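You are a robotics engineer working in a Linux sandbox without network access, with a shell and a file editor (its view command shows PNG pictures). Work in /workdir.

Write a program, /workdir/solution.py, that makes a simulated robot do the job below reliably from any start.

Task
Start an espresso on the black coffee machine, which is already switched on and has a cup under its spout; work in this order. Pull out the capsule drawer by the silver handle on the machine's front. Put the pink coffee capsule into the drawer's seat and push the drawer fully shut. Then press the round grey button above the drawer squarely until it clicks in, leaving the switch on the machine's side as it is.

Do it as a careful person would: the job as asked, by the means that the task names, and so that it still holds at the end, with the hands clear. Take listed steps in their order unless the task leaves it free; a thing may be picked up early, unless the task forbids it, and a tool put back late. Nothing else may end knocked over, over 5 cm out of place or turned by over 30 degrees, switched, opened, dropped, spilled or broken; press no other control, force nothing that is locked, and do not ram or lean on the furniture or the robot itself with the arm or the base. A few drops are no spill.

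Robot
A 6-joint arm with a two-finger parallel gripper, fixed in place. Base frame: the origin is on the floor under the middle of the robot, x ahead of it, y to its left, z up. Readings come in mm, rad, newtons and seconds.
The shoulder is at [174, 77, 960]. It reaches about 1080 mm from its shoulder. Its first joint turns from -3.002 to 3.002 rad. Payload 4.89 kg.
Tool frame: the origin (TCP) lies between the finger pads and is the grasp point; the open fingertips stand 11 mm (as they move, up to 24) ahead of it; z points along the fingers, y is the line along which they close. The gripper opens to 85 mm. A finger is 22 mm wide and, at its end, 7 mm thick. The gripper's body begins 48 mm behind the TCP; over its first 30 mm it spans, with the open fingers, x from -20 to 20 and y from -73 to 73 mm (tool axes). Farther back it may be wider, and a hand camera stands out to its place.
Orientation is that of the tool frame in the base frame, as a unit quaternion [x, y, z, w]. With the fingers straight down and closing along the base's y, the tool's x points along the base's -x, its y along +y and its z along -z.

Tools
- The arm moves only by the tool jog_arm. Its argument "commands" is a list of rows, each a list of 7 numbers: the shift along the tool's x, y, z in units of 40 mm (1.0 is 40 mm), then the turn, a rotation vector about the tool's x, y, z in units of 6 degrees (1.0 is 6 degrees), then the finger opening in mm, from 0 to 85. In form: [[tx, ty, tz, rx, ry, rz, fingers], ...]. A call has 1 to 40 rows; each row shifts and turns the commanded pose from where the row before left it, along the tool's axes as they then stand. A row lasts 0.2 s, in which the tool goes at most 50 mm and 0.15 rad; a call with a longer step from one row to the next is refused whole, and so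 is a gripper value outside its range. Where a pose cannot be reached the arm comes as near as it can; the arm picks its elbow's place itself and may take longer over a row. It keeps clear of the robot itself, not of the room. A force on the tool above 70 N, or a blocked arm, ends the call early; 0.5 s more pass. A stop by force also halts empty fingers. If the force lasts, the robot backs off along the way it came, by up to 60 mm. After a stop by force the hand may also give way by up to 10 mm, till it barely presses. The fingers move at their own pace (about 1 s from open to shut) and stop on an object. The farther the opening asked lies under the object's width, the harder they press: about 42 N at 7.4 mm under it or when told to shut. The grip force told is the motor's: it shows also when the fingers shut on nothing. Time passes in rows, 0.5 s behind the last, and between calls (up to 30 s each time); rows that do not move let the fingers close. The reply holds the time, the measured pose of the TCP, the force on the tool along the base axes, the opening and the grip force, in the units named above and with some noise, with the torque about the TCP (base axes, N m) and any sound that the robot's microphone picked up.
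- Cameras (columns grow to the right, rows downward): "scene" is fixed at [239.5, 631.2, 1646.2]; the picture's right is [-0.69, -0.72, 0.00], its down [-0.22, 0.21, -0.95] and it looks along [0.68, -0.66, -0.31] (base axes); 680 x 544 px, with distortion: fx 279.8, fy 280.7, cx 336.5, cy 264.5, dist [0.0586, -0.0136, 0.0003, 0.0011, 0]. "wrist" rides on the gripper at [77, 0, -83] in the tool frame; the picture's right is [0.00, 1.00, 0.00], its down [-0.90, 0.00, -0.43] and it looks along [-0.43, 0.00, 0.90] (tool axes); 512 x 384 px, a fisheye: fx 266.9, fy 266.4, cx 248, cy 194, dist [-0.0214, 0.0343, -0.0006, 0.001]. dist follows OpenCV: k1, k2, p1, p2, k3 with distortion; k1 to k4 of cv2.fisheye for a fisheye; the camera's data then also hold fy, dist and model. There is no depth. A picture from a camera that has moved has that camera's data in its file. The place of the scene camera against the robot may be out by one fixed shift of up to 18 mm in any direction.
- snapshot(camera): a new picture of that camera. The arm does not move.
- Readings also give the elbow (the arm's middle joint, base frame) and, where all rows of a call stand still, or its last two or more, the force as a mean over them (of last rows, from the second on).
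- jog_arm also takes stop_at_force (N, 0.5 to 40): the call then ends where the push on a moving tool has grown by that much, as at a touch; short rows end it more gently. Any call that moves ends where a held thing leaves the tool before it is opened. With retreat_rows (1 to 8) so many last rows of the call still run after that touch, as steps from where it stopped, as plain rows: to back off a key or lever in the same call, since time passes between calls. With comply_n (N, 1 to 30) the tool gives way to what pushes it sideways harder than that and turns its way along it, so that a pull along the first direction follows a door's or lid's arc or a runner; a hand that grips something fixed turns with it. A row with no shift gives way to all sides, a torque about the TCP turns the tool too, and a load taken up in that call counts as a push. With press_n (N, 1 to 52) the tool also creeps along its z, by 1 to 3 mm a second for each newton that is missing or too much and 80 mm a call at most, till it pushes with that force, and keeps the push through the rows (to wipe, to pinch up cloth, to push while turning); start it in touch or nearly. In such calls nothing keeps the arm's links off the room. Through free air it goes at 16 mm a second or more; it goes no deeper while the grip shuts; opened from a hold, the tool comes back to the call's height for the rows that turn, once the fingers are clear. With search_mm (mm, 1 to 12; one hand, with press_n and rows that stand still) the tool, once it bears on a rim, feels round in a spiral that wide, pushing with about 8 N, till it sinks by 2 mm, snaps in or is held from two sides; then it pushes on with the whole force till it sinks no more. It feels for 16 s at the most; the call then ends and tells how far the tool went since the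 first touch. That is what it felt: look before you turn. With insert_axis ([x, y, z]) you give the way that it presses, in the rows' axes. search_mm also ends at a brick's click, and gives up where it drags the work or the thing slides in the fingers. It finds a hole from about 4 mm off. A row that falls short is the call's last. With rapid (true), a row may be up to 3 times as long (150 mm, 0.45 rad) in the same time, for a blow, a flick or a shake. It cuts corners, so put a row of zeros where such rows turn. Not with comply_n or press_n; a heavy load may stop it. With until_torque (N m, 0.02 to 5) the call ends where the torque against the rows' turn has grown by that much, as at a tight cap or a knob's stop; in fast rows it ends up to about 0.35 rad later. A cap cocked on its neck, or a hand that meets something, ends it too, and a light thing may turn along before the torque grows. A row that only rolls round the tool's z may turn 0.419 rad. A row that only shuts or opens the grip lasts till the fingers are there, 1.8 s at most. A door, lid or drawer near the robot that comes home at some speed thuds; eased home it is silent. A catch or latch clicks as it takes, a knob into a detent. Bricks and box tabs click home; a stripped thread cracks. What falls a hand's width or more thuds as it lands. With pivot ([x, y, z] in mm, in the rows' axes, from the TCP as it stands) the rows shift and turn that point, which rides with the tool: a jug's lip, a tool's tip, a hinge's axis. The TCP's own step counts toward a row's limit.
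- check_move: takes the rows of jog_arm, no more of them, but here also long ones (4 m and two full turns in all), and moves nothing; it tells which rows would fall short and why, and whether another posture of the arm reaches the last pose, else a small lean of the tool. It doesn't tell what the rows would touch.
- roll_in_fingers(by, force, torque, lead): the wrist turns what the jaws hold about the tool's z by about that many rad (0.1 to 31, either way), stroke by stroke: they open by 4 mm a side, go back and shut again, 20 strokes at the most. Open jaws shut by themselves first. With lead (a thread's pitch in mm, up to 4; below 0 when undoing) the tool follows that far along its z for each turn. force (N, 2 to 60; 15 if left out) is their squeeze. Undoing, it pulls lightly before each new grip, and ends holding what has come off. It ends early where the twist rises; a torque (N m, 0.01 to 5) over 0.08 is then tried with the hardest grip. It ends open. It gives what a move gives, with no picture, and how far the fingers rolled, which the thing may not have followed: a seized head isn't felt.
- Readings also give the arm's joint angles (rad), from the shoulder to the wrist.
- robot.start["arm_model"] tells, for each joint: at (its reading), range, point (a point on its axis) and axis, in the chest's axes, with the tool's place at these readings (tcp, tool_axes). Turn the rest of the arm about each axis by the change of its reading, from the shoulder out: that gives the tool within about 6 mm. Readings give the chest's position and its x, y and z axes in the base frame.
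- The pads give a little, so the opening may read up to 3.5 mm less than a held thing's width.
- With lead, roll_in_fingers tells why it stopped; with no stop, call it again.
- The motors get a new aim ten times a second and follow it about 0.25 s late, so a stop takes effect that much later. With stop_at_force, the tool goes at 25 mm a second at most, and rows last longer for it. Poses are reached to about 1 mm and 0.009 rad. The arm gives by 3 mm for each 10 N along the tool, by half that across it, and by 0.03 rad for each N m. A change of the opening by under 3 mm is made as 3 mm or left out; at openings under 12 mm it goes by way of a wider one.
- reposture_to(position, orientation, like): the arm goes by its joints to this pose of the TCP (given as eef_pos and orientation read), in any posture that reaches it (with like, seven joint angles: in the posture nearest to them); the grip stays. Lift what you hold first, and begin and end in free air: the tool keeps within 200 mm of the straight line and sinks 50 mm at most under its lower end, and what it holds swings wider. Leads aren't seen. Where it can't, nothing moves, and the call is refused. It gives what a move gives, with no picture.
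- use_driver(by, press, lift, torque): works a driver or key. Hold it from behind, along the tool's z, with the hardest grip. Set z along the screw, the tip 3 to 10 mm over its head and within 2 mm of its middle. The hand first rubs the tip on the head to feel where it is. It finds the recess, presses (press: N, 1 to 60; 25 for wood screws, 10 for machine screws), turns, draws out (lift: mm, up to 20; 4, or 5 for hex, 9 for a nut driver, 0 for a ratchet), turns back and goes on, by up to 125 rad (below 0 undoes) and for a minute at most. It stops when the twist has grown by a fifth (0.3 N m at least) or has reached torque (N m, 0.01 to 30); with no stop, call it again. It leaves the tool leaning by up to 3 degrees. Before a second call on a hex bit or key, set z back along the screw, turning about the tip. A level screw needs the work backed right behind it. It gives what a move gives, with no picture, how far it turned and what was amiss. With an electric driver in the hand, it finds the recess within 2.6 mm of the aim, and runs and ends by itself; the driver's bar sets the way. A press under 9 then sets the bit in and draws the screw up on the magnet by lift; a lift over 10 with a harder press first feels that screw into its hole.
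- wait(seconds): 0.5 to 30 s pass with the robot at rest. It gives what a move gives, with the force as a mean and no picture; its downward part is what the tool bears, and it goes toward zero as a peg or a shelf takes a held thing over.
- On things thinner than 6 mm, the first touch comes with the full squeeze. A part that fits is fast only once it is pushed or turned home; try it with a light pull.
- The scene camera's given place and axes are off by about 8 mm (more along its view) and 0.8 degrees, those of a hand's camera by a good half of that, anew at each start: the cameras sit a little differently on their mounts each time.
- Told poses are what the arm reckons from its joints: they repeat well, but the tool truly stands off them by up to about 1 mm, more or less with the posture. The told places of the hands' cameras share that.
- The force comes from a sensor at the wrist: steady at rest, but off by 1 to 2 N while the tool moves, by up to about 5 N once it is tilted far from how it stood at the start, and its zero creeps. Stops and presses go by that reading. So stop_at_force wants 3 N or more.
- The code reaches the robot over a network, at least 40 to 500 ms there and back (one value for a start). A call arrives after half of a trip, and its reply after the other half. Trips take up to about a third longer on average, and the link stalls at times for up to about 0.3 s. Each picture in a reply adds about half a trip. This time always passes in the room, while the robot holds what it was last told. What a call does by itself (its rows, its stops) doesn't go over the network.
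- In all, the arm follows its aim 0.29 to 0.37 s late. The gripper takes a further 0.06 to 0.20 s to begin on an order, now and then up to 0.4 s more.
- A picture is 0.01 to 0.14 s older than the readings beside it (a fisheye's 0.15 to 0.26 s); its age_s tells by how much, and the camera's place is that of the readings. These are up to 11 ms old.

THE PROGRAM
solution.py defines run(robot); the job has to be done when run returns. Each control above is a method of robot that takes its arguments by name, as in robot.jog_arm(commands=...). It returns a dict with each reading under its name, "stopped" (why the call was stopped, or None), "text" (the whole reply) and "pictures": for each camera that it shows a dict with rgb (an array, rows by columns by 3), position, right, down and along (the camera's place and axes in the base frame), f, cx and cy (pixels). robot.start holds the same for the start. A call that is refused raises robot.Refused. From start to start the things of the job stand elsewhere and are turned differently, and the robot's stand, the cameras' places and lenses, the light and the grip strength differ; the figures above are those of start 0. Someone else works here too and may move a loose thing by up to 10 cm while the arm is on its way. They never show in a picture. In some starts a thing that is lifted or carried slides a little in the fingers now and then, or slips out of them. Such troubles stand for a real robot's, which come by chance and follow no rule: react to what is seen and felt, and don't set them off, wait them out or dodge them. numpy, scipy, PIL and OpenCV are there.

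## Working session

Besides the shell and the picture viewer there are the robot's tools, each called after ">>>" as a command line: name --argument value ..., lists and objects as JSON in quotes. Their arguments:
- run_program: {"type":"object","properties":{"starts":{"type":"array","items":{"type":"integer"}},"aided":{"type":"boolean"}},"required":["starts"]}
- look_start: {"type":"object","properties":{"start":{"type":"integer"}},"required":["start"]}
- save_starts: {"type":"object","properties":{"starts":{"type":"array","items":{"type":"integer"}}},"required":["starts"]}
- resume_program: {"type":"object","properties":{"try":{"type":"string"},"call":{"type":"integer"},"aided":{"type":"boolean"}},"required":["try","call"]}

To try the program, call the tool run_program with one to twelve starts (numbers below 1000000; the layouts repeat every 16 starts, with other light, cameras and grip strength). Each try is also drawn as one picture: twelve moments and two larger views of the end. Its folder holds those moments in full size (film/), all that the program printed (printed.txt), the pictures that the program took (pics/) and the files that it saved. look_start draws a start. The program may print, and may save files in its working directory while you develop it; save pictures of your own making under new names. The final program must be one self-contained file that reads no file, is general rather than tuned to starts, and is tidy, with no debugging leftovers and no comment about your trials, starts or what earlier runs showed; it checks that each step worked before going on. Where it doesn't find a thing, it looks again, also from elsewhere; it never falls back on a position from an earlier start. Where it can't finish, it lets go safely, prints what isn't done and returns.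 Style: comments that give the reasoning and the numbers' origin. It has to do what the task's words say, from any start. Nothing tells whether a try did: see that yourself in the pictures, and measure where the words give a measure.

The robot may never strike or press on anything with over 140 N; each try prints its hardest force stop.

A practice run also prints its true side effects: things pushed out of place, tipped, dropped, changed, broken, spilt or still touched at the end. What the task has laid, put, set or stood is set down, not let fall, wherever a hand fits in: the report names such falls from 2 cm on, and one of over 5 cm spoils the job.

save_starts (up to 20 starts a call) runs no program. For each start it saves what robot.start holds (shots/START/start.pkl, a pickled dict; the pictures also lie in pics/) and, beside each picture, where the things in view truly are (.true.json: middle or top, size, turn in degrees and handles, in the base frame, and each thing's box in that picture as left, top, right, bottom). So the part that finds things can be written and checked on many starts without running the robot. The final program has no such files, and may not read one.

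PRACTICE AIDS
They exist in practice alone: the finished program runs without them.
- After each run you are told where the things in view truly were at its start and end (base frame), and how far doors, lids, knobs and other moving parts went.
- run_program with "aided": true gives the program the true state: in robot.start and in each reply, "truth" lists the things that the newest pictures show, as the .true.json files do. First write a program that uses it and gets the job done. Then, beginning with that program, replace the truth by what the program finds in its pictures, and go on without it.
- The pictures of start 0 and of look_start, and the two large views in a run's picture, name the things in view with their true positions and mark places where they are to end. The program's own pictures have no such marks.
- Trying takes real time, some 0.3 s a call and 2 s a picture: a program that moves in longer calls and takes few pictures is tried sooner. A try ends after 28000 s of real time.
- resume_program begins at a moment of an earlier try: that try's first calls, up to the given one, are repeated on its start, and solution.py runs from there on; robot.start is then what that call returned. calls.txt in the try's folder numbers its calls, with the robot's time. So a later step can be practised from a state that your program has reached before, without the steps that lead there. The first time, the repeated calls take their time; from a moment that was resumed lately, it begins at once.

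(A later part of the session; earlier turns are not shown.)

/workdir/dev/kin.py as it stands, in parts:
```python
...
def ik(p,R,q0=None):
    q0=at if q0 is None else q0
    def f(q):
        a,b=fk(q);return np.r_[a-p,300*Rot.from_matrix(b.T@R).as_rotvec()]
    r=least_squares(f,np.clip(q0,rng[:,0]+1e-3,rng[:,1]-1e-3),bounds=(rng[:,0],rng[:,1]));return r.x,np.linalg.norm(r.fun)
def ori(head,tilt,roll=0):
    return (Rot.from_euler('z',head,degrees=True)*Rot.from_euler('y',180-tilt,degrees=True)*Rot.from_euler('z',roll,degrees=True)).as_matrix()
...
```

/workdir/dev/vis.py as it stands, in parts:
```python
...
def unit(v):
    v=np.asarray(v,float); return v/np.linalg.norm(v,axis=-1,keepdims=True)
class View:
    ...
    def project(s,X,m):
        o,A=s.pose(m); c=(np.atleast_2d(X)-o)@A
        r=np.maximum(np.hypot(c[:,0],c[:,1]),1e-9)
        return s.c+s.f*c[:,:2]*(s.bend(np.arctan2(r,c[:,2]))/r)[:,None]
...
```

View /workdir/pics/m.png

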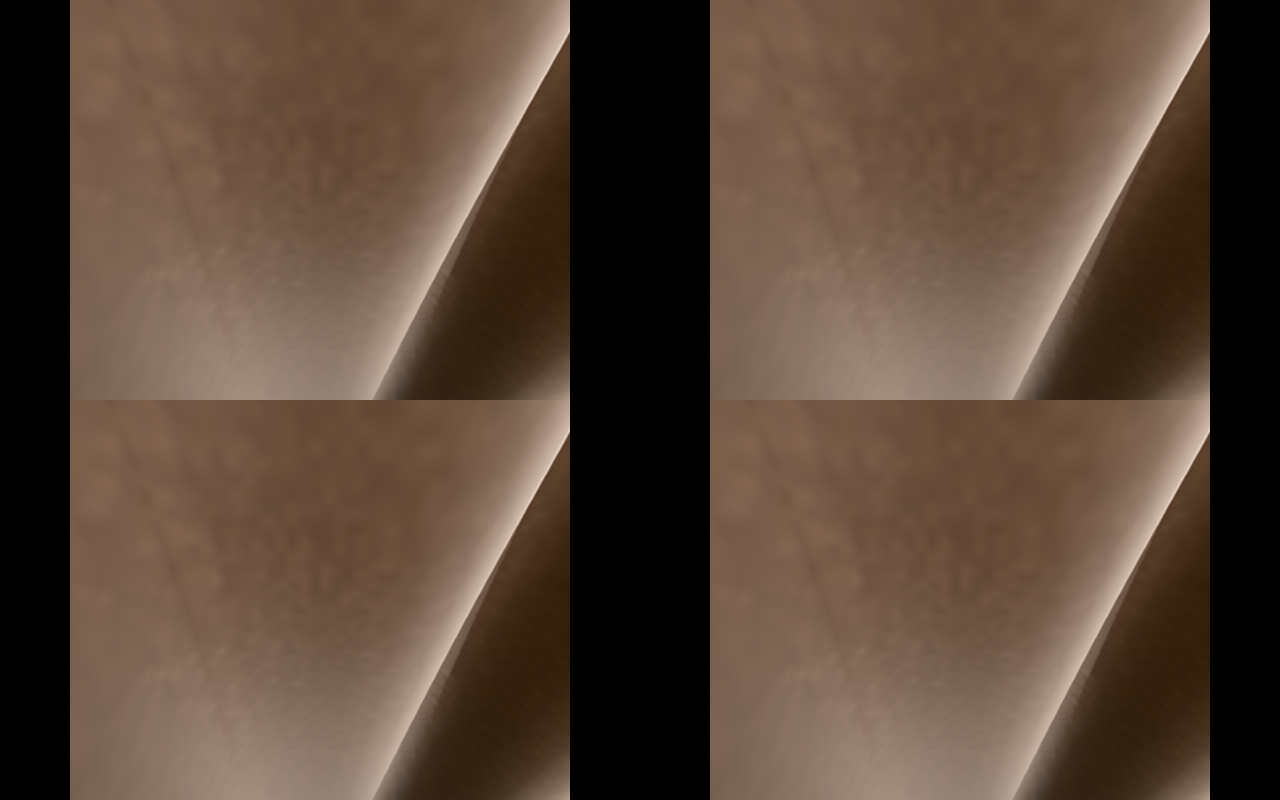

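```bash
cd /workdir/dev; cat > cov.py <<'E'
from vis import *
from kin import ori,ik
import itertools
np.set_printoptions(precision=2,suppress=True,linewidth=200)
def mk(p,h,t,r):
    R=ori(h,t,r)
    return View(dict(rgb=np.zeros((2,2,3)),position=np.array(p)+R@[77.8,0,-82],right=R@[0,1,0],down=R@unit([-.902,0,-.431]),along=R@unit([-.431,0,.902]),f=266.9,fy=266.4,cx=248,cy=194,dist=[-0.0214,0.0343,-0.0006,0.001]))
X0=np.array([[2.1,0,0],[8.4,-60,-1]])
def ev(V):
    vs=[mk(*v) for v in V]
    def res(x):
        X=x[:3]+Rot.from_euler('z',x[3]).apply(X0)
        return np.r_[np.concatenate([(v.project(X,x[4:])).ravel() for v in vs])/.4,x[4:7]/4,x[7:]/.007]
    J=np.array([(res(1e-5*e)-res(0*e))/1e-5 for e in np.eye(10)]).T
    C=np.linalg.inv(J.T@J);s=np.sqrt(np.diag(C))
    print('B',s[:3],'yaw',np.degrees(s[3]).round(2),'t',s[4:7],'r',np.degrees(s[7:]))
    return vs
far=[([-300,100,150],0,50,0),([-300,-20,150],0,50,0),([-200,-20,110],0,45,0)]
A=([-90,-20,50],0,40,0);Bv=([-90,-20,-10],0,75,-75);E=([-80,0,0],-20,85,90);Dv=([-80,-50,-10],0,75,90)
ev(far+[A,Bv,E,Dv])
B2=([-70,-10,25],0,60,-90);A2=([-60,-20,45],0,25,0);F=([-70,-30,20],15,65,0);G=([-70,-50,25],0,60,90);H=([-70,-30,-10],25,85,60);I=([-70,-30,20],-25,60,-45)
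for V in ([B2,A2,G],[B2,A2,G,E],[B2,A2,G,E,F],[B2,A2,G,E,H],[B2,A2,G,E,I],[B2,I,A2,F,G,E]):
    vs=ev(far+V)
for v,q in zip(vs[3:],V):
    print(q,v.pos,v.project(X0,np.zeros(6)).ravel(),[ik(np.array(b)+q[0],ori(*q[1:]),np.array([-.6,0,2,2.5,1,np.radians(q[3])]))[0] for b in ([683,-55,1185],[783,-155,1185])])
E
python3 cov.py
```

```text
B [0.45 0.17 0.2 ] yaw 0.44 t [0.3  0.43 0.73] r [0.09 0.08 0.15]
B [0.55 0.14 0.32] yaw 0.51 t [0.27 0.34 0.58] r [0.08 0.07 0.18]
B [0.37 0.13 0.19] yaw 0.39 t [0.26 0.32 0.55] r [0.08 0.07 0.16]
B [0.34 0.12 0.18] yaw 0.36 t [0.25 0.31 0.49] r [0.08 0.07 0.14]
B [0.33 0.12 0.16] yaw 0.35 t [0.25 0.31 0.46] r [0.08 0.07 0.13]
B [0.34 0.12 0.17] yaw 0.37 t [0.25 0.31 0.45] r [0.08 0.07 0.14]
B [0.32 0.11 0.15] yaw 0.35 t [0.24 0.3  0.41] r [0.07 0.07 0.12]
([-70, -10, 25], 0, 60, -90) [-141.01  -87.8    66.  ] [226.66 211.09 220.84 120.65] [array([-0.58, -0.25,  2.14,  2.86,  1.08, -1.89]), array([-0.64,  0.06,  1.86,  2.87,  1.02, -1.93])]
([-70, -30, 20], -25, 60, -45) [-182.54  -38.22   13.36] [297.43 270.61 230.6  218.87] [array([-0.37, -0.19,  2.12,  2.98,  1.63, -0.75]), array([-0.49,  0.09,  1.85,  2.99,  1.52, -0.81])]
([-60, -20, 45], 0, 25, 0) [-165.17  -20.     86.44] [276.43 250.13 193.47 252.24] [array([-0.45, -0.09,  1.59,  1.9 ,  1.38, -0.42]), array([-0.53,  0.21,  1.27,  1.86,  1.35, -0.49])]
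([-70, -30, 20], 15, 65, 0) [-173.54  -57.74  -15.86] [262.86 214.29 175.11 213.5 ] [array([-0.77, -0.21,  2.15,  2.78,  0.68, -0.61]), array([-0.77,  0.13,  1.83,  2.79,  0.68, -0.62])]
([-70, -50, 25], 0, 60, 90) [-141.01   27.8    66.  ] [272.31 122.26 272.   206.91] [array([-0.68, -0.23,  2.12,  2.82,  1.  ,  1.19]), array([-0.71,  0.09,  1.82,  2.83,  0.97,  1.16])]
([-80, 0, 0], -20, 85, 90) [-130.15  101.05    7.15] [258.81 156.1  258.09 211.44] [array([-0.35,  0.01,  2.35,  3.84,  1.57,  1.57]), array([-0.5 ,  0.25,  2.07,  3.8 ,  1.43,  1.56])]
```

```bash
cd /workdir/dev; cat > sol.py <<'E'
"""Start an espresso: open the capsule drawer, seat the pink capsule, shut the
drawer and press the brew button.

Everything is found with the wrist camera, as the scene camera may be hidden.
Lengths are in mm, forces in N, angles in degrees unless stated.
"""
from collections import namedtuple

import cv2
import numpy as np
from scipy.optimize import least_squares
from scipy.spatial.transform import Rotation as Rot

UP = np.array([0.0, 0.0, 1.0])

# The machine's own dimensions, measured on it. Machine frame: origin in the
# middle of the button's face, x into the machine, y to the left, z up.
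BUTTON_SPOT = np.array([2.1, 0.0, 0.0])    # middle of the button's outline
LAMP_SPOT = np.array([8.4, -60.0, -1.0])   # green ready lamp
BUTTON_RADIUS = 11.0
MIDDLE = -20.0                             # y of the machine's middle plane
HANDLE = np.array([-7.0, MIDDLE, -60.0])   # middle of the 10 mm bar, drawer shut
SEAT = np.array([71.0, MIDDLE, -80.0])     # floor of the 80 x 80 seat, drawer shut
TRAVEL = 110.0                             # the drawer's full stroke
WARM_UP_S = 13.0                           # the lamp lights when the water is hot

# The capsule is a cup that stands on its narrow foot, with a flanged lid.
LID_RADIUS, FOOT_RADIUS, HEIGHT, FLANGE = 22.8, 11.8, 31.0, 2.0
LYING_TILT = 72.0                          # its axis when on its side, from the taper

TIP = 24.0                                 # shut fingertips, ahead of the TCP
BASE_AXIS = np.array([60.0, 0.0, 0.0])     # the arm's first joint

Capsule = namedtuple("Capsule", "lid axis misfit")


class GiveUp(Exception):
    """The job cannot be carried on safely."""


def unit(v):
    v = np.asarray(v, float)
    return v / np.linalg.norm(v, axis=-1, keepdims=True)


def level(heading):
    """Level unit vector with that heading."""
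    return np.array([np.cos(np.radians(heading)), np.sin(np.radians(heading)), 0.0])


def bearing(v):
    return np.degrees(np.arctan2(v[1], v[0]))


def attitude(heading, lean, roll=0.0):
    """Tool axes with the fingers `lean` off straight down toward `heading`.

    At roll 0 they close sideways and the camera is on the robot's side; at
    roll 90 they close in the upright plane and the camera is on the left.
    """
    return Rot.from_euler("ZYZ", [heading, 180.0 - lean, roll], degrees=True).as_matrix()


# ---------------------------------------------------------------- pictures

class View:
    """A fisheye picture. `mount` corrects the camera's told pose by a shift
    (mm) and a rotation vector (rad), both in the camera's axes."""

    def __init__(self, picture, mount):
        self.rgb = np.asarray(picture["rgb"], np.float32)
        self.told_place = np.array(picture["position"], float)
        self.told_axes = np.column_stack([picture[k] for k in ("right", "down", "along")])
        self.focal = np.array([picture["f"], picture["fy"]])
        self.centre = np.array([picture["cx"], picture["cy"]])
        self.poly = np.r_[np.array(picture["dist"])[3::-1], 1.0]
        self.place, self.axes = self.pose(mount)

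    def pose(self, mount):
        return (self.told_place + self.told_axes @ mount[:3],
                self.told_axes @ Rot.from_rotvec(mount[3:]).as_matrix())

    def bend(self, angle):
        return angle * np.polyval(self.poly, angle ** 2)

    def project(self, points, mount):
        place, axes = self.pose(mount)
        p = (points - place) @ axes
        r = np.maximum(np.hypot(p[:, 0], p[:, 1]), 1e-9)
        return self.centre + self.focal * p[:, :2] * (self.bend(np.arctan2(r, p[:, 2])) / r)[:, None]

    def rays(self, pixels):
        q = (np.atleast_2d(pixels) - self.centre) / self.focal
        r = np.maximum(np.hypot(q[:, 0], q[:, 1]), 1e-9)
        table = np.linspace(0.0, 1.5, 600)
        angle = np.interp(r, self.bend(table), table)
        return np.c_[q * (np.sin(angle) / r)[:, None], np.cos(angle)] @ self.axes.T


def round_spots(rgb):
    """Bright round spots on a dark ground, with centres to a fraction of a pixel.

    The red channel is used, since the lamp's green halo is dark in it. Several
    thresholds are tried, so that the exposure does not matter.
    """
    red = cv2.GaussianBlur(rgb[..., 0], (0, 0), 0.6)
    turn = np.linspace(0, 2 * np.pi, 16, endpoint=False)
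    ring = np.c_[np.cos(turn), np.sin(turn)]

    def colours(pixels):
        pixels = pixels.astype(np.float32)
        return cv2.remap(rgb, pixels[None, :, 0], pixels[None, :, 1], cv2.INTER_LINEAR)[0]

    spots = []
    for threshold in (45, 70, 95, 120, 150, 185):
        _, _, stats, centres = cv2.connectedComponentsWithStats((red > threshold).astype(np.uint8))
        for (_, _, w, h, area), centre in zip(stats[1:], centres[1:]):
            # An ellipse fills 79 % of its box.
            if not (7 < area < 3000 and area > 0.62 * w * h and max(w, h) < 1.7 * min(w, h)):
                continue
            if any(np.hypot(*(centre - s["pixel"])) < s["radius"] for s in spots):
                continue
            half = np.array([w, h]) / 2
            inside = np.median(colours(centre + 0.4 * half * ring), axis=0)
            around = colours(centre + (1.25 * half + 1.5) * ring)
            ground, glare = np.percentile(around[:, 0], [50, 85])
            if inside[0] < 60 or ground > 0.55 * inside[0] or glare > 0.7 * inside[0]:
                continue
            # The outline is taken at half the contrast, in a patch enlarged 4 times.
            k, centre = int(1.3 * half.max() + 3), np.round(centre)
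            patch = cv2.resize(cv2.getRectSubPix(red, (2 * k + 1, 2 * k + 1), tuple(centre)),
                               None, fx=4, fy=4)
            _, labels, fine, middles = cv2.connectedComponentsWithStats(
                (patch > (inside[0] + ground) / 2).astype(np.uint8))
            i = labels[4 * k + 2, 4 * k + 2]
            if i == 0 or fine[i, 2:4].max() >= len(patch) - 2:
                continue
            green = (around[:, 1] - around[:, 0]) / (around[:, 1] + around[:, 0] + 20)
            spots.append({"pixel": centre - k + (middles[i] + 0.5) / 4 - 0.5,
                          "radius": np.sqrt(fine[i, 4] / np.pi) / 4,
                          "colour": inside, "halo": np.percentile(green, 15)})
    return spots


def button_and_lamp(view):
    """Pixels of the grey button and of the lamp on its right, and the button's
    range by its size; None if the pair is not in the picture."""
    spots = round_spots(view.rgb)
    lamps = [s for s in spots if s["halo"] > 0.15 and s["colour"][1] > 140]
    greys = [s for s in spots if s["halo"] < 0.12 and np.ptp(s["colour"]) < 0.3 * s["colour"].max()]
    for lamp in sorted(lamps, key=lambda s: -s["halo"]):
        for button in greys:
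            pixels = np.array([button["pixel"], lamp["pixel"]])
            to_button, to_lamp = view.rays(pixels)
            leftward = unit(to_button - to_lamp) @ unit(np.cross(UP, to_button + to_lamp))
            # Seen squarely they are 5.5 button radii apart and the button is twice as wide.
            apart = np.hypot(*(pixels[0] - pixels[1])) / button["radius"]
            if 3 < apart < 7.5 and 1.3 < button["radius"] / lamp["radius"] < 3.5 and leftward > 0.85:
                return pixels, BUTTON_RADIUS * view.focal[0] / button["radius"]
    return None


def pink_mask(rgb):
    """Pink has more blue than green, unlike the orange things and the wood;
    the floor on red leaves out the capsule's dim reflection."""
    r, g, b = cv2.split(cv2.GaussianBlur(rgb, (0, 0), 0.8))
    mask = (r > 70) & (g < 0.72 * r) & (b > g + 0.05 * r) & (b > 0.4 * r) & (b < 0.95 * r)
    return cv2.morphologyEx(mask.astype(np.uint8), cv2.MORPH_OPEN, np.ones((3, 3), np.uint8))


class Outline:
    """A patch's convex outline, as 36 planes through the camera that touch it."""

    def __init__(self, view, pixels):
        rays = view.rays(pixels)
        self.place, self.focal, self.ray = view.place, view.focal[0], unit(rays.mean(axis=0))
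        across = unit(np.cross(self.ray, view.axes[:, 1]))
        turn = np.linspace(0, 2 * np.pi, 36, endpoint=False)
        out = np.outer(np.cos(turn), across) + np.outer(np.sin(turn), np.cross(self.ray, across))
        reach = ((rays / (rays @ self.ray)[:, None]) @ out.T).max(axis=0)
        self.normals = unit(out - reach[:, None] * self.ray)
        # From any side the capsule's outline has a mean radius of about 21 mm.
        self.rough = self.place + self.ray * 21.0 / reach.mean()

    def errors(self, lid, axis):
        """How far a capsule so placed sticks out of each plane, in softened pixels."""
        cos = self.normals @ axis
        sin = np.sqrt(np.maximum(1 - cos ** 2, 1e-9))
        support = np.max([LID_RADIUS * sin, LID_RADIUS * sin - FLANGE * cos,
                          FOOT_RADIUS * sin - HEIGHT * cos], axis=0)
        gap = (self.normals @ (lid - self.place) + support) / np.linalg.norm(lid - self.place)
        gap = gap * self.focal + 0.8    # blur widens the patch by that many pixels
        # Shaded or hidden parts go missing from the patch, so sticking out costs little.
        return np.where(gap > 0, np.sqrt(np.log1p(gap ** 2)), -np.sqrt(2 * np.hypot(1, gap) - 2))


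def pink_outlines(view):
    """Outlines of the pink patches below the camera, largest first."""
    contours = cv2.findContours(pink_mask(view.rgb), cv2.RETR_EXTERNAL, cv2.CHAIN_APPROX_NONE)[0]
    contours = sorted((c for c in contours if cv2.contourArea(c) > 60), key=cv2.contourArea)
    outlines = [Outline(view, c[:, 0]) for c in contours[::-1]]
    return [o for o in outlines if o.ray[2] < -0.15]


def fit_pose(outlines, axis_of, guess=()):
    """Fit the capsule to outlines; `axis_of` makes its axis from free angles."""
    def errors(x):
        return np.concatenate([o.errors(x[:3], axis_of(*x[3:])) for o in outlines])

    lid = outlines[-1].rough + axis_of(*guess) * HEIGHT / 3
    fit = least_squares(errors, np.r_[lid, guess], max_nfev=60)
    return Capsule(fit.x[:3], axis_of(*fit.x[3:]), np.sqrt(np.mean(fit.fun ** 2)))


def fit_resting(outlines):
    """The capsule at rest: upright, unless another way fits clearly better."""
    upright = fit_pose(outlines, lambda: UP)
    if upright.misfit < 0.6:
        return upright
    tilt = np.radians(LYING_TILT)
    others = [fit_pose(outlines, lambda h: level(h) * np.sin(tilt) + UP * np.cos(tilt), [heading])
              for heading in range(0, 360, 60)] + [fit_pose(outlines, lambda: -UP)]
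    best = min(others, key=lambda c: c.misfit)
    return best if best.misfit < 0.65 * upright.misfit else upright


def clutter(view, height):
    """Points of the other bright, coloured things, as seen on a level plane."""
    hsv = cv2.cvtColor(view.rgb / 255, cv2.COLOR_RGB2HSV)
    near_pink = cv2.dilate(pink_mask(view.rgb), np.ones((9, 9), np.uint8))
    mask = ((hsv[..., 1] > 0.3) & (hsv[..., 2] > 0.5) & (near_pink == 0)).astype(np.uint8)
    rows, columns = np.nonzero(cv2.erode(mask, np.ones((3, 3), np.uint8))[::2, ::2])
    rays = view.rays(2.0 * np.c_[columns, rows])
    rays = rays[rays[:, 2] < -0.2]
    return view.place + rays * ((height - view.place[2]) / rays[:, 2])[:, None]


# ---------------------------------------------------------------- the arm

class Hand:
    """Straight moves of the tool, its fingers and its camera."""

    def __init__(self, robot):
        self.robot, self.reading = robot, robot.start
        self.opening = 85.0
        self.mount = np.zeros(6)

    @property
    def place(self):
        return np.array(self.reading["eef_pos"], float)

    @property
    def axes(self):
        return Rot.from_quat(self.reading["orientation"]).as_matrix()

    @property
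    def width(self):
        return self.reading["gripper_width"]

    def heard(self, sound):
        return any(line.startswith("heard") and sound in line
                   for line in self.reading["text"].splitlines())

    def rows(self, place, axes, step, turn_step=7.5):
        """Equal rows along the straight way; a row's units are 40 mm and 6 degrees."""
        shift, now = place - self.place, self.axes
        turn = Rot.from_matrix(now.T @ axes).as_rotvec(degrees=True)
        count = int(max(np.linalg.norm(shift) / step, np.linalg.norm(turn) / turn_step)) + 1
        rows = []
        for _ in range(count):
            rows.append(np.r_[now.T @ shift / count / 40, turn / count / 6, self.opening].tolist())
            now = now @ Rot.from_rotvec(turn / count, degrees=True).as_matrix()
        return rows

    def still(self, count):
        return [[0.0] * 6 + [float(self.opening)]] * count

    def jog(self, rows, **options):
        """Run the rows; False if something stopped them."""
        for i in range(0, len(rows), 40):
            self.reading = self.robot.jog_arm(commands=rows[i:i + 40], **options)
            if self.reading["stopped"]:
                return False
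        return True

    def move(self, place, axes=None, step=35.0, **options):
        """Go straight at `step` mm a row; two still rows let the arm catch up."""
        axes = self.axes if axes is None else axes
        return self.jog(self.rows(place, axes, step) + self.still(2), **options)

    def go(self, place, axes=None, step=35.0):
        """A move through free air that has to arrive."""
        for _ in range(3):
            self.move(place, axes, step)
            if np.linalg.norm(self.place - place) < 2.0:
                return
            if np.linalg.norm(self.reading["ft_force"]) > 20:
                break
        raise GiveUp("the arm could not get where it had to go")

    def reaches(self, place, axes):
        rows = self.rows(place, axes, 200.0, 45.0)
        return "would fall short" not in self.robot.check_move(commands=rows)["text"]

    def fingers(self, opening):
        self.opening = float(opening)
        self.jog(self.still(1))

    def look(self):
        return View(self.robot.snapshot(camera="wrist")["pictures"]["wrist"], self.mount)


# ---------------------------------------------------------------- the machine

class Machine:
    """The machine's frame, fitted to all sightings of its button and lamp."""

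    def __init__(self, origin, yaw):
        self.origin, self.yaw, self.sightings = origin, yaw, []

    @property
    def axes(self):
        return np.column_stack([level(self.yaw), level(self.yaw + 90), UP])

    @property
    def inward(self):
        return level(self.yaw)

    def at(self, point):
        return self.origin + self.axes @ np.asarray(point, float)

    def local(self, place):
        return (place - self.origin) @ self.axes

    def facing(self, turn, lean, roll=0.0):
        return attitude(self.yaw + turn, lean, roll)

    def sight(self, hand):
        """Take a picture and refit the frame together with the camera's mount.

        The mount is off by some 4 mm and 0.007 rad; views with the hand rolled
        and leaning different ways tell that from the machine's place.
        """
        view = hand.look()
        found = button_and_lamp(view)
        if found is None:
            return False
        sightings = self.sightings + [(view, found[0])]

        def errors(x):
            spots = x[:3] + Rot.from_euler("z", x[3], degrees=True).apply([BUTTON_SPOT, LAMP_SPOT])
            misses = [(v.project(spots, x[4:]) - pixels).ravel() for v, pixels in sightings]
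            return np.r_[np.concatenate(misses) / 0.4, x[4:7] / 4.0, x[7:] / 0.007]

        fit = least_squares(errors, np.r_[self.origin, self.yaw, hand.mount], loss="soft_l1",
                            f_scale=2.0, x_scale=[1.0] * 7 + [0.005] * 3)
        if np.abs(fit.fun[:-6]).max() * 0.4 > 3.0:    # 3 pixels off: not the same two spots
            return False
        self.origin, self.yaw, hand.mount = fit.x[:3], fit.x[3], fit.x[4:]
        self.sightings = sightings
        return True


def spot_machine(hand):
    """Sweep the camera round the robot until the machine shows in two views."""
    shoulder = hand.reading["chest position"][2]
    for heading, lean in ((0, 50), (45, 50), (-40, 50), (-20, 35), (20, 35), (70, 50), (20, 65), (-20, 65)):
        # The hand stays near the robot and about as high as it starts, above the furniture.
        station = BASE_AXIS + 400 * level(heading) + (shoulder + 380) * UP
        hand.go(station, attitude(heading, lean))
        hand.reading = hand.robot.wait(seconds=max(0.5, WARM_UP_S - hand.reading["time_s"]))
        view = hand.look()
        found = button_and_lamp(view)
        if found is None:
            continue
        pixels, distance = found
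        ray = view.rays(pixels[0])[0]
        machine = Machine(view.place + distance * ray, bearing(ray))
        machine.sightings.append((view, pixels))
        # A second view from 100 mm aside gives the range, and which way the front faces.
        nearer = np.sign(bearing(ray) - heading) or 1.0
        for side in (nearer, -nearer):
            place = station + 100 * side * level(heading + 90)
            hand.go(place, attitude((heading + bearing(machine.origin - place)) / 2, lean))
            if machine.sight(hand):
                return machine
    raise GiveUp("the coffee machine was not found")


def measure_machine(hand, machine):
    """Close views from the right, from above and from the left, good to 1 mm.

    The camera keeps above the button, as the glossy front glares from below.
    Each round is a little higher, in case glare spoils a view all the same.
    """
    hand.go(machine.at([-200, MIDDLE, 110]), machine.facing(0, 45))
    machine.sight(hand)
    views = (([-75, -10, 30], (0, 60, -90)), ([-75, -30, 30], (-25, 55, -45)),
             ([-65, -20, 45], (0, 25, 0)), ([-75, -50, 25], (0, 60, 90)),
             ([-80, 0, 0], (-20, 85, 90)))
    for rise in (0, 25, 45):
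        seen = 0
        for point, angles in views:
            hand.go(machine.at(point) + rise * UP, machine.facing(*angles))
            seen += machine.sight(hand)
        if seen >= 4 or len(machine.sightings) >= 9:
            return
        hand.go(machine.at([-120, MIDDLE, 70]), machine.facing(0, 50))
    raise GiveUp("the machine's front could not be measured")


def travel(hand, machine, place, axes, step=35.0):
    """Go between the machine's front and the places beside it, round its head.

    The corner points keep the gripper (73 mm to each side) clear of the head
    (65 mm to each side) and a held capsule above the open drawer's wall.
    """
    def side(p):
        y = machine.local(p)[1] - MIDDLE
        return 0 if abs(y) < 150 else np.sign(y)

    sides = side(hand.place), side(place)
    if sides[0] != sides[1]:
        for s in filter(None, sides):
            if not hand.move(machine.at([-60, MIDDLE + 170 * s, 5]), axes, step):
                return False
    return hand.move(place, axes, step)


# ---------------------------------------------------------------- the drawer

def take_handle(hand, machine, out):
    """Grip the bar from the front with the drawer `out` mm open.

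    Returns the TCP's place for the shut drawer. Pointing 15 degrees down keeps
    the wrist off the robot; 7 mm short, the tips keep off the drawer's front.
    """
    axes = machine.facing(0, 75, 90)
    home = machine.at(HANDLE) - 7 * axes[:, 2]
    grasp = home - out * machine.inward
    hand.opening = 36.0
    hand.go(grasp - 45 * axes[:, 2], axes)
    if not hand.move(grasp, axes, step=6, stop_at_force=6):
        raise GiveUp("something is in the way of the drawer's handle")
    hand.fingers(0)
    if not 6 < hand.width < 14:
        raise GiveUp("the drawer's handle was not where it should be")
    hand.jog(hand.still(4), comply_n=3)    # centres the fingers on the bar
    return home


def leave_handle(hand):
    hand.fingers(36)
    hand.go(hand.place - 45 * hand.axes[:, 2])


def slide_drawer(hand, machine, home, goal):
    """Slide the held drawer to its end stop at `goal`; returns how far out it is."""
    def out():
        return (home - hand.place) @ machine.inward

    way = machine.inward * np.sign(out() - goal)
    # Most of the way the hand gives sideways, so that it follows the runners.
    hand.move(hand.place + way * (abs(goal - out()) - 6), step=7, comply_n=4)
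    # The rest is eased home at 4 mm/s. A stiff drawer may take up to 40 N.
    for force in (10, 25, 40):
        free = hand.move(hand.place + way * (abs(goal - out()) + 14), step=0.8, stop_at_force=force)
        if hand.width < 6 or (not free and abs(goal - out()) < 2.5):
            break
    return out()


def open_drawer(hand, machine):
    out = 0.0
    for _ in range(3):
        home = take_handle(hand, machine, out)
        out = min(slide_drawer(hand, machine, home, TRAVEL), TRAVEL)
        held = hand.width > 6
        leave_handle(hand)
        if held and out > TRAVEL - 4:
            # Up and away from the handle while the hand rolls back.
            hand.opening = 85.0
            hand.go(machine.at([-170, MIDDLE, 40]), machine.facing(0, 45, 45))
            return
    raise GiveUp("the drawer did not come fully out")


def shut_drawer(hand, machine):
    hand.go(machine.at([-170, MIDDLE, 40]), machine.facing(0, 45, 45))
    out = TRAVEL
    for _ in range(2):
        home = take_handle(hand, machine, out)
        out = max(slide_drawer(hand, machine, home, 0.0), 0.0)
        leave_handle(hand)
        if out < 2.5:
            return
    raise GiveUp("the drawer did not shut fully")


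# ---------------------------------------------------------------- the capsule

GRASP_OPENING = 62.0    # 8 mm of play on each side of the lid
SQUEEZE = 41.0          # a few mm under the lid's width: the lightest grip, for a thin cup


def open_seat(machine):
    return machine.at(SEAT - [TRAVEL, 0, 0])


def nearest_outline(view, place, within):
    """The pink outline whose direction passes within so many mm of that place."""
    for outline in pink_outlines(view):
        sized = 0.6 < np.linalg.norm(outline.rough - view.place) / np.linalg.norm(place - view.place) < 2.2
        if sized and np.linalg.norm(np.cross(outline.ray, place - view.place)) < within:
            return outline
    return None


def spot_capsule(hand, machine):
    """Rough place of the pink capsule, looked for in front of and beside the machine."""
    hand.opening = 85.0
    for point, turn, lean in (([-100, MIDDLE, 40], 0, 20), ([-80, -260, 20], -15, 25),
                              ([-20, -300, 20], -20, 30), ([-160, -150, 40], -15, 10),
                              ([-100, 180, 40], 15, 25), ([-200, MIDDLE, 0], 0, 30)):
        travel(hand, machine, machine.at(point), machine.facing(turn, lean))
        for outline in pink_outlines(hand.look()):
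            capsule = fit_resting([outline])
            if capsule.misfit < 1.3 and np.linalg.norm(capsule.lid - machine.origin) < 700:
                return capsule
    raise GiveUp("the pink capsule was not found")


def hover_attitude(hand, place, heading):
    """The steepest lean, from 25 degrees on, with which the arm reaches there."""
    for lean in (25, 30, 35, 40):
        if hand.reaches(place, attitude(heading, lean)):
            return lean
    return None


def grasp_headings(lid, others):
    """Headings for the grasp, best first: room for both fingers, and else
    straight out from the robot, where the arm reaches farthest."""
    outward = bearing(lid - BASE_AXIS)
    near = others[np.linalg.norm(others - lid, axis=1) < 90] - lid

    def merit(turn):
        # A leaning finger covers 32 mm along the heading and 12 mm across it.
        along = np.abs(near @ level(outward + turn)) - 16
        across = np.abs(np.abs(near @ level(outward + turn + 90)) - GRASP_OPENING / 2 - 4) - 6
        room = np.hypot(np.maximum(along, 0), np.maximum(across, 0)).min(initial=10.0)
        return room - abs(turn) / 15

    return [outward + turn for turn in sorted(range(-60, 76, 15), key=merit, reverse=True)]


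def close_in(hand, machine, rough):
    """Hover above the capsule and measure it; follows it if it has been moved.

    Returns the capsule and the points of the things around it, or None.
    """
    for _ in range(4):
        heading = bearing(rough.lid - BASE_AXIS)
        outlines = []
        for aside in (-45, 20):
            place = rough.lid + 95 * UP - 30 * level(heading) + aside * level(heading + 90)
            lean = hover_attitude(hand, place, heading)
            if lean is None:
                raise GiveUp("the pink capsule is out of reach")
            travel(hand, machine, place, attitude(heading, lean))
            view = hand.look()
            outlines.append(nearest_outline(view, rough.lid, 130))
        if outlines[-1] is None:
            return None
        if outlines[0] is not None:
            capsule = fit_resting(outlines)
            if capsule.misfit < 1.0 and np.linalg.norm(capsule.lid - rough.lid) < 40:
                return capsule, clutter(view, capsule.lid[2])
        rough = fit_resting(outlines[-1:])
    return None


def still_there(hand, capsule):
    """The capsule as seen now, or None if it is no longer within 8 mm of its place."""
    outline = nearest_outline(hand.look(), capsule.lid, 30)
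    if outline is None:
        return None
    now = fit_pose([outline], lambda: capsule.axis)
    return now if now.misfit < 1.8 and np.linalg.norm(now.lid - capsule.lid) < 8 else None


def holding(hand):
    return SQUEEZE + 1.5 < hand.width < 2 * LID_RADIUS + 3 and hand.reading["grip_force"] > 5


def pick(hand, capsule, others):
    """Take the upright capsule by its flange and lift it; returns the lean, or None."""
    hand.opening = GRASP_OPENING
    for heading in grasp_headings(capsule.lid, others)[:4]:
        lean = hover_attitude(hand, capsule.lid + 70 * UP, heading)
        if lean is None:
            continue
        axes, above = attitude(heading, lean), capsule.lid + 60 * UP
        hand.go(above, axes)
        # Someone may move it at any time: look again just before the tips
        # pass the lid, and once more before they close.
        hand.go(capsule.lid + 36 * UP, axes, step=12)
        there = still_there(hand, capsule)
        if there is None:
            hand.go(above)
            return None
        if not hand.move(capsule.lid + 2 * UP, axes, step=5, stop_at_force=4):
            hand.go(np.r_[hand.place[:2], above[2]], step=12)    # a finger met something
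            continue
        if still_there(hand, capsule) is not None:
            hand.fingers(SQUEEZE)
        if holding(hand):
            hand.move(above, step=10)
            if holding(hand):
                return lean
        hand.fingers(GRASP_OPENING)
        hand.go(above, step=12)
        return None
    raise GiveUp("the fingers find no room beside the capsule")


def held_capsule(hand):
    """The capsule as it sits in the fingers now; it can only have slid or swung in them."""
    outline = nearest_outline(hand.look(), hand.place, 40)
    if outline is None or not holding(hand):
        return None
    closing = hand.axes[:, 1]
    return fit_pose([outline], lambda swing: Rot.from_rotvec(closing * swing, degrees=True).apply(UP), [0.0])


def set_in_seat(hand, machine, lean):
    """Carry the capsule over and stand it in the middle of the seat."""
    seat, axes = open_seat(machine), machine.facing(0, lean)
    # The drawer's wall is 40 mm high; the capsule's foot passes 14 mm above it.
    travel(hand, machine, seat + (40 + 14 + HEIGHT) * UP, axes, step=20)
    capsule = held_capsule(hand)
    if capsule is None:
        return
    offset = hand.place - capsule.lid
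    standing = seat + HEIGHT * UP + offset
    hand.move(standing + 8 * UP, axes, step=5, stop_at_force=4) and \
        hand.move(standing - 5 * UP, axes, step=1, stop_at_force=3)
    hand.fingers(55)    # the fingers' backs then keep 5 mm from the walls
    hand.go(hand.place + 55 * UP - 10 * machine.inward, step=8)


def seated(hand, machine):
    """Whether the capsule is seen standing in the seat."""
    seat = open_seat(machine)
    outlines = []
    for y in (-25, 25):
        hand.go(seat + machine.axes @ [-5, y, 100], machine.facing(0, 15))
        outlines.append(nearest_outline(hand.look(), seat + HEIGHT * UP, 45))
    if None in outlines:
        return False
    capsule = fit_resting(outlines)
    x, y, z = (capsule.lid - seat) @ machine.axes
    return capsule.axis[2] > 0.9 and max(abs(x), abs(y)) < 20 and abs(z - HEIGHT) < 6


def load_capsule(hand, machine):
    rough = None
    for _ in range(8):
        found = close_in(hand, machine, rough or spot_capsule(hand, machine))
        rough = None
        if found is None:
            continue
        capsule, others = found
        if capsule.axis[2] < 0.9:
            raise GiveUp("the capsule has fallen over")
        lean = pick(hand, capsule, others)
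        if lean is None:
            rough = capsule
            continue
        set_in_seat(hand, machine, lean)
        if seated(hand, machine):
            return
    raise GiveUp("the capsule could not be put into the seat")


# ---------------------------------------------------------------- the button

def press_button(hand, machine):
    """One square push with the shut fingertips, growing until the button clicks."""
    axes = machine.facing(0, 90, 90)
    hand.opening = 0.0
    hand.go(machine.at([-TIP - 40, 0, 0]), axes)
    hand.go(machine.at([-TIP - 4, 0, 0]), axes, step=10)
    clicked = False
    for force in (12, 25, 45):    # a button takes 2 to 40 N
        hand.jog(hand.still(10), press_n=force)
        clicked = hand.heard("click")
        if clicked:
            break
    hand.move(machine.at([-TIP - 30, 0, 0]), axes, step=8)
    hand.move(machine.at([-150, 0, 20]), axes)
    if not clicked:
        raise GiveUp("the button did not click")


def withdraw(hand):
    """Let go of a held handle and back off along the fingers."""
    if hand.opening == 0 and hand.width > 3:
        hand.fingers(36)
    hand.move(hand.place - 50 * hand.axes[:, 2], step=10, stop_at_force=15)


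def run(robot):
    hand = Hand(robot)
    steps = [("pull out the drawer", open_drawer), ("put the capsule in its seat", load_capsule),
             ("shut the drawer", shut_drawer), ("press the button", press_button)]
    try:
        machine = spot_machine(hand)
        measure_machine(hand, machine)
        while steps:
            steps[0][1](hand, machine)
            steps.pop(0)
    except (GiveUp, robot.Refused) as reason:
        withdraw(hand)
        print(f"Stopped: {reason}. Not done: {', '.join(name for name, _ in steps)}.")
    else:
        print("Done: the capsule is in, the drawer is shut and the button has clicked.")
E
cat > wrap.py <<'E'


# ---- development logging
import pickle as _pk, sys as _sys, traceback as _tb
_LOG=[]; _TXT=open('dbg.txt','w')
def _say(*a):
    print(*a,file=_TXT); _TXT.flush()
np.set_printoptions(precision=1,suppress=True,linewidth=200)
def _where():
    f=_sys._getframe(2); n=[]
    while f and f.f_code.co_name not in ('run',):
        if f.f_code.co_name not in('jog','move','go','w','look','fingers','call'): n.append(f.f_code.co_name)
        f=f.f_back
    return '<'.join(n[:2])
class _Proxy:
    def __init__(s,r): s.r=r; s.start=r.start; s.Refused=r.Refused; s.last=r.start; s.n=0
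    def __getattr__(s,k):
        def call(**kw):
            r=getattr(s.r,k)(**kw); s.n+=1
            T=r.get('truth') or []
            cap=[(t['centre'],t['tilt']) for t in T if t['name']=='coffee capsule'][:1]
            dr=[t['now'] for t in T if t['name'] in('capsule drawer','brew button')]
            if k=='snapshot':
                p=dict(r['pictures'][kw['camera']]); p.update(tcp=np.array(s.last['eef_pos']),R=Rot.from_quat(s.last['orientation']).as_matrix(),truth=r.get('truth'),name=str(s.n),where=_where())
                _LOG.append(p); _say(s.n,'PIC',_where(),cap,dr)
            elif 'eef_pos' in r:
                s.last=r
                h=[l for l in r['text'].split('\n') if l.startswith('heard')]
                _say(s.n,r['time_s'],_where(),{a:b for a,b in kw.items() if a!='commands'} or '',r['eef_pos'],'F',r['ft_force'],'w',r['gripper_width'],r['grip_force'],h or '',(r['stopped'] or '')[:110],cap,dr)
            return r
        return call
def _trace(name):
    f=globals()[name]
    def w(*a,**k):
        r=f(*a,**k)
        if name=='measure_machine': _say('MACHINE',a[1].origin,round(a[1].yaw,2),len(a[1].sightings),a[0].mount[:3],np.degrees(a[0].mount[3:]))
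        elif name=='close_in': _say('   ',name,r and r[0])
        else: _say('   ',name,str(r)[:200])
        return r
    globals()[name]=w
for _n in ('measure_machine','fit_resting','close_in','still_there','held_capsule','seated','pick','slide_drawer','grasp_headings'):
    if _n in globals(): _trace(_n)
_run=run
def run(robot):
    try: _run(_Proxy(robot))
    finally: _pk.dump(_LOG,open('log.pkl','wb'))
E
cat sol.py wrap.py > ../solution.py; python3 -c "
import sys;sys.path.insert(0,'.');import sol,kin,numpy as np;print(np.abs(sol.attitude(20,30,40)-kin.ori(20,30,40)).max())"
```

```text
2.220446049250313e-16
```

>>> run_program --starts '[2]' --aided true

```text
start 2: the program ran to its end; ended at 127 s after 68 calls; force stops 0; side effects: none; picture: runs/008_start2/film.png
truly, at the start (base frame, mm): capsule drawer middle [797.0, -125.0, 1118.0], slid to 0.0 (shut 0.0, open 110.0); coffee capsule middle [758.0, -464.0, 1040.0], turned -76.0 degrees; capsule seat top [804.0, -125.0, 1105.0], turned -90.0 degrees; brew button middle [737.0, -105.0, 1185.0], slid to -0.0 (shut 0.0, open 4.0)
truly, at the end (base frame, mm): capsule drawer middle [797.0, -125.0, 1118.0], slid to 0.0 (shut 0.0, open 110.0); coffee capsule middle [805.0, -125.0, 1120.0], turned -42.0 degrees; brew button middle [737.0, -105.0, 1185.0], slid to -0.0 (shut 0.0, open 4.0); espresso cup middle [795.0, -136.0, 1008.0], turned -90.0 degrees; coffee capsule middle [754.0, -300.0, 1040.0], turned -90.0 degrees; coffee machine switch middle [890.0, -42.0, 1070.0], turned to 70.0 degrees (shut 0.0, open 70.0); coffee capsule middle [814.0, -300.0, 1040.0], turned -90.0 degrees; roll of interfacing tape middle [624.0, 80.0, 867.0], turned -90.0 degrees; coffee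 capsule middle [872.0, -320.0, 1040.0], turned -90.0 degrees; pack of insoles middle [945.0, 149.0, 1209.0], turned -88.0 degrees; sugar box middle [942.0, -330.0, 1067.0], turned -100.0 degrees
truly, parts that move: capsule drawer slides from 0 (shut) to 110 (open) mm: 0 at the start, 0 to 110 on the way, 0 at the end; brew button slides from 0 (shut) to 4 (open) mm: -0 at the start, -0 to 4 on the way, -0 at the end; coffee machine switch turns from 0 (shut) to 70 (open) degrees: 70 at the start, 70 to 70 on the way, 70 at the end
Done: the capsule is in, the drawer is shut and the button has clicked.
```

```bash
cd /workdir; cut -c1-230 runs/008_start2/dbg.txt | sed 's/stopped in row/STOP/; s/the force on the tool changed.*line, as f//; s/np.float64//g; s/array//g' | sed -n '17,200p'
```

```text
17 PIC sight<measure_machine [([758.0, -464.0, 1040.0], 0)] [0.0, -0.0]
MACHINE [ 733.6 -104.9 1184.8] -0.29 8 [0.2 3.9 0.1] [0.1 0.7 0.3]
18 34.8 take_handle<open_drawer  [676.1, -125.0, 1138.8] F [-1.0, 0.4, -2.3] w 36.4 0.0   [([758.0, -464.0, 1040.0], 0)] [0.0, -0.0]
19 37.7 take_handle<open_drawer {'stop_at_force': 6} [719.7, -124.8, 1126.4] F [-1.2, 0.4, -2.5] w 36.4 0.0   [([758.0, -464.0, 1040.0], 0)] [0.0, -0.0]
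20 39.3 take_handle<open_drawer  [719.7, -124.6, 1127.1] F [0.1, 0.1, -0.2] w 9.5 31.4   [([758.0, -464.0, 1040.0], 0)] [0.1, -0.0]
21 40.8 take_handle<open_drawer {'comply_n': 3} [719.7, -124.6, 1127.1] F [0.0, 0.5, 0.0] w 9.5 32.0   [([758.0, -464.0, 1040.0], 0)] [0.2, -0.0]
22 44.9 slide_drawer<open_drawer {'comply_n': 4} [617.8, -124.8, 1127.3] F [-0.8, 0.6, -6.2] w 9.5 31.5   [([758.0, -464.0, 1040.0], 0)] [102.0, -0.0]
23 48.8 slide_drawer<open_drawer {'stop_at_force': 10} [609.8, -124.7, 1127.1] F [-0.6, 0.2, -7.5] w 9.5 31.4  STOP 17: the force on the tool changed by as much as was asked; the commanded pose now lies on the r [([758.0
    slide_drawer 109.90046872543273
24 50.7 leave_handle<open_drawer  [609.8, -124.7, 1127.1] F [-0.8, 0.3, -2.2] w 35.6 0.1   [([758.0, -464.0, 1040.0], 0)] [110.0, -0.0]
25 52.3 leave_handle<open_drawer  [566.0, -124.6, 1141.0] F [-0.5, 0.5, -2.7] w 35.6 0.0   [([758.0, -464.0, 1040.0], 0)] [110.0, -0.0]
26 55.0 open_drawer  [563.4, -124.3, 1224.5] F [-0.9, 0.7, -2.7] w 85.1 0.0   [([758.0, -464.0, 1040.0], 0)] [110.0, -0.0]
27 57.5 travel<spot_capsule  [633.0, -123.9, 1224.7] F [-0.7, 0.5, -1.5] w 85.1 0.1   [([758.0, -464.0, 1040.0], 0)] [110.0, -0.0]
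28 PIC spot_capsule<load_capsule [([758.0, -464.0, 1040.0], 0)] [110.0, -0.0]
    fit_resting Capsule(lid=([ 755.2, -459.2, 1057.4]), axis=([0., 0., 1.]), misfit=(0.29047359428632596))
30 60.0 travel<close_in  [674.3, -294.8, 1190.0] F [-0.9, 1.2, -1.3] w 85.1 0.1   [([758.0, -464.0, 1040.0], 0)] [110.0, -0.0]
31 62.4 travel<close_in  [704.3, -480.3, 1152.1] F [-0.9, 1.6, -0.7] w 85.1 0.0   [([758.0, -464.0, 1040.0], 0)] [110.0, -0.0]
32 PIC close_in<load_capsule [([758.0, -464.0, 1040.0], 0)] [110.0, -0.0]
34 64.1 travel<close_in  [742.0, -426.1, 1153.3] F [-1.7, 1.4, -1.2] w 85.1 0.0   [([758.0, -464.0, 1040.0], 0)] [110.0, -0.0]
35 PIC close_in<load_capsule [([758.0, -464.0, 1040.0], 0)] [110.0, -0.0]
    fit_resting Capsule(lid=([ 757.3, -463.5, 1056.9]), axis=([0., 0., 1.]), misfit=(0.7156541997662087))
    close_in Capsule(lid=([ 757.3, -463.5, 1056.9]), axis=([0., 0., 1.]), misfit=(0.7156541997662087))
    grasp_headings [(-33.610232308013096), (-48.610232308013096), (-18.610232308013096), (-63.610232308013096), (-3.610232308013096), (-78.6102323080131), np.f
37 65.9 pick<load_capsule  [757.2, -463.6, 1116.9] F [-1.3, 1.2, -0.9] w 62.5 0.0   [([758.0, -464.0, 1040.0], 0)] [110.0, -0.0]
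38 67.6 pick<load_capsule  [757.0, -463.5, 1092.6] F [-1.2, 1.7, -0.8] w 62.5 0.0   [([758.0, -464.0, 1040.0], 0)] [110.0, -0.0]
39 PIC still_there<pick [([758.0, -464.0, 1040.0], 0)] [110.0, -0.0]
    still_there Capsule(lid=([ 756.6, -462.9, 1056.9]), axis=([0., 0., 1.]), misfit=(0.42257560621026496))
40 70.2 pick<load_capsule {'stop_at_force': 4} [757.6, -464.1, 1058.6] F [-1.3, 1.2, -0.8] w 62.5 0.1   [([758.0, -464.0, 1040.0], 0)] [110.0, -0.0]
41 PIC still_there<pick [([758.0, -464.0, 1040.0], 0)] [110.0, -0.0]
    still_there Capsule(lid=([ 757.2, -463.1, 1055.8]), axis=([0., 0., 1.]), misfit=(0.5590960480860437))
42 71.9 pick<load_capsule  [757.5, -464.0, 1058.8] F [-1.0, 1.4, -1.0] w 44.5 18.0   [([758.0, -465.0, 1041.0], 0)] [110.0, -0.0]
43 74.2 pick<load_capsule  [757.4, -463.8, 1117.3] F [-0.6, 1.1, -1.8] w 44.5 18.3   [([758.0, -464.0, 1099.0], 0)] [110.0, -0.0]
    pick 25
44 77.6 travel<set_in_seat  [672.6, -294.8, 1190.6] F [-0.3, 0.1, -1.5] w 44.5 18.5   [([673.0, -295.0, 1172.0], 1)] [110.0, -0.0]
45 80.5 travel<set_in_seat  [694.9, -124.7, 1190.3] F [-0.6, 0.4, -1.3] w 44.5 18.6   [([695.0, -125.0, 1172.0], 0)] [110.0, -0.0]
46 PIC held_capsule<set_in_seat [([695.0, -125.0, 1172.0], 0)] [110.0, -0.0]
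    held_capsule Capsule(lid=([ 695.4, -124.2, 1185.5]), axis=([-0.,  0.,  1.]), misfit=(0.7805753891869157))
47 83.5 set_in_seat<load_capsule {'stop_at_force': 4} [693.9, -126.2, 1148.5] F [-1.0, 0.4, -1.2] w 44.5 18.2   [([694.0, -126.0, 1130.0], 0)] [110.0, -0.0]
48 86.7 set_in_seat<load_capsule {'stop_at_force': 3} [694.1, -124.9, 1139.0] F [-0.7, 0.5, -0.9] w 44.5 18.6  STOP 13: the force on the tool changed by as much as was asked; the commanded pose now lies on the r [([695.0
49 88.1 set_in_seat<load_capsule  [694.2, -124.9, 1139.0] F [-1.0, 0.4, -1.5] w 54.7 0.1   [([695.0, -125.0, 1120.0], 0)] [110.0, -0.0]
50 90.6 set_in_seat<load_capsule  [683.9, -124.9, 1193.9] F [-0.7, 0.6, -2.0] w 54.7 0.1   [([695.0, -125.0, 1120.0], 0)] [110.0, -0.0]
51 92.1 seated<load_capsule  [689.1, -149.4, 1204.4] F [-0.3, 0.7, -1.0] w 54.7 0.1   [([695.0, -125.0, 1120.0], 0)] [110.0, -0.0]
52 PIC seated<load_capsule [([695.0, -125.0, 1120.0], 0)] [110.0, -0.0]
53 93.8 seated<load_capsule  [689.6, -99.7, 1205.2] F [-0.1, 0.0, -1.1] w 54.7 0.0   [([695.0, -125.0, 1120.0], 0)] [110.0, -0.0]
54 PIC seated<load_capsule [([695.0, -125.0, 1120.0], 0)] [110.0, -0.0]
    fit_resting Capsule(lid=([ 693. , -124.8, 1138.4]), axis=([0., 0., 1.]), misfit=(0.7224256881243872))
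    seated True
55 96.7 shut_drawer  [563.6, -124.3, 1224.2] F [-0.6, 0.8, -2.3] w 54.7 0.1   [([695.0, -125.0, 1120.0], 0)] [110.0, -0.0]
56 99.5 take_handle<shut_drawer  [565.9, -123.7, 1138.4] F [-1.1, 0.5, -2.1] w 36.0 0.1   [([695.0, -125.0, 1120.0], 0)] [110.0, -0.0]
57 102.4 take_handle<shut_drawer {'stop_at_force': 6} [610.5, -124.1, 1126.6] F [-1.2, 0.7, -2.5] w 36.0 0.0   [([695.0, -125.0, 1120.0], 0)] [110.0, -0.0]
58 104.0 take_handle<shut_drawer  [610.5, -124.1, 1126.7] F [-0.9, 0.2, -1.7] w 9.5 32.2   [([695.0, -125.0, 1120.0], 0)] [110.0, -0.0]
59 105.5 take_handle<shut_drawer {'comply_n': 3} [610.5, -124.1, 1126.7] F [-0.9, -0.3, -1.2] w 9.5 31.5   [([695.0, -125.0, 1120.0], 0)] [110.0, -0.0]
60 109.6 slide_drawer<shut_drawer {'comply_n': 4} [712.4, -123.8, 1126.8] F [-1.8, -0.3, -2.3] w 10.1 31.7   [([796.0, -125.0, 1120.0], 0)] [8.2, -0.0]
61 113.4 slide_drawer<shut_drawer {'stop_at_force': 10} [720.5, -123.8, 1126.9] F [-1.9, 1.4, -2.7] w 9.5 31.8  STOP 16: the force on the tool changed by as much as was asked; the commanded pose now lies on the r [([805.
    slide_drawer -0.7934896267203942
62 114.9 leave_handle<shut_drawer  [720.5, -124.0, 1127.2] F [-1.2, 0.8, -2.3] w 35.6 0.0   [([805.0, -125.0, 1120.0], 0)] [0.0, -0.0]
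63 116.5 leave_handle<shut_drawer  [677.9, -122.0, 1138.7] F [-0.2, 0.7, -2.3] w 36.0 0.1   [([805.0, -125.0, 1120.0], 0)] [0.0, -0.0]
64 118.0 press_button  [668.6, -104.9, 1184.6] F [-0.2, 0.4, -1.8] w 0.0 25.7   [([805.0, -125.0, 1120.0], 0)] [0.0, -0.0]
65 119.9 press_button  [705.6, -104.4, 1185.6] F [-0.7, 0.9, -1.9] w 0.0 25.9   [([805.0, -125.0, 1120.0], 0)] [0.0, -0.0]
66 122.7 press_button {'press_n': 12} [713.7, -104.2, 1185.6] F [-13.2, 0.2, -1.5] w 0.0 22.4 ['heard: click']  [([805.0, -125.0, 1120.0], 0)] [0.0, 4.0]
67 124.8 press_button  [684.0, -105.3, 1184.3] F [-0.6, 0.1, -1.9] w 0.0 26.1   [([805.0, -125.0, 1120.0], 0)] [0.0, -0.0]
68 126.5 press_button  [583.2, -103.6, 1204.1] F [0.0, 0.8, -1.7] w 0.0 25.9   [([805.0, -125.0, 1120.0], 0)] [0.0, -0.0]
```

```bash
cd /workdir; cat > dev/summ.py <<'E'
import sys,glob,re
for d in sorted(glob.glob(f'/workdir/runs/{sys.argv[1]}_start*'),key=lambda s:int(s.split('start')[-1])):
    L=open(d+'/dbg.txt').read().split('\n')
    out=[d.split('/')[-1],open(d+'/printed.txt').read().strip()[-160:].replace('Done: the capsule is in, the drawer is shut and the button has clicked.','DONE')]
    for l in L:
        if l.startswith('MACHINE'): out.append(re.sub(r' +',' ',l)[8:])
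    c=lambda s:sum(s in l for l in L)
    out.append(f"close_in {c('    close_in')} pick {c('    pick')} seated {c('    seated')} thud {c('thud')} click {c('click')}")
    print(' | '.join(out))
    for l in L:
        if ('stopped' in l or 'ended' in l or 'left' in l) and 'changed by as much' not in l: print('     !',l[:260])
        if 'thud' in l: print('     t',l[:100])
E
cat > dev/show.sh <<'E'
# usage: show.sh run pattern_from pattern_to
sed 's/stopped in row/STOP/; s/the force on the tool changed by as much[^[]*//; s/np.float64//g; s/array//g; s/<load_capsule//; s/Capsule//; s/\(misfit=([0-9]\.[0-9][0-9]\)[0-9]*/\1/; s/  */ /g; s/\.0\([],]\)/\1/g' /workdir/runs/$1/dbg.txt | grep -v grasp_headings | awk "/$2/{f=1} f{print} f&&/$3/{exit}" | cut -c1-${4:-190}
E
```

```text
(no output)
```

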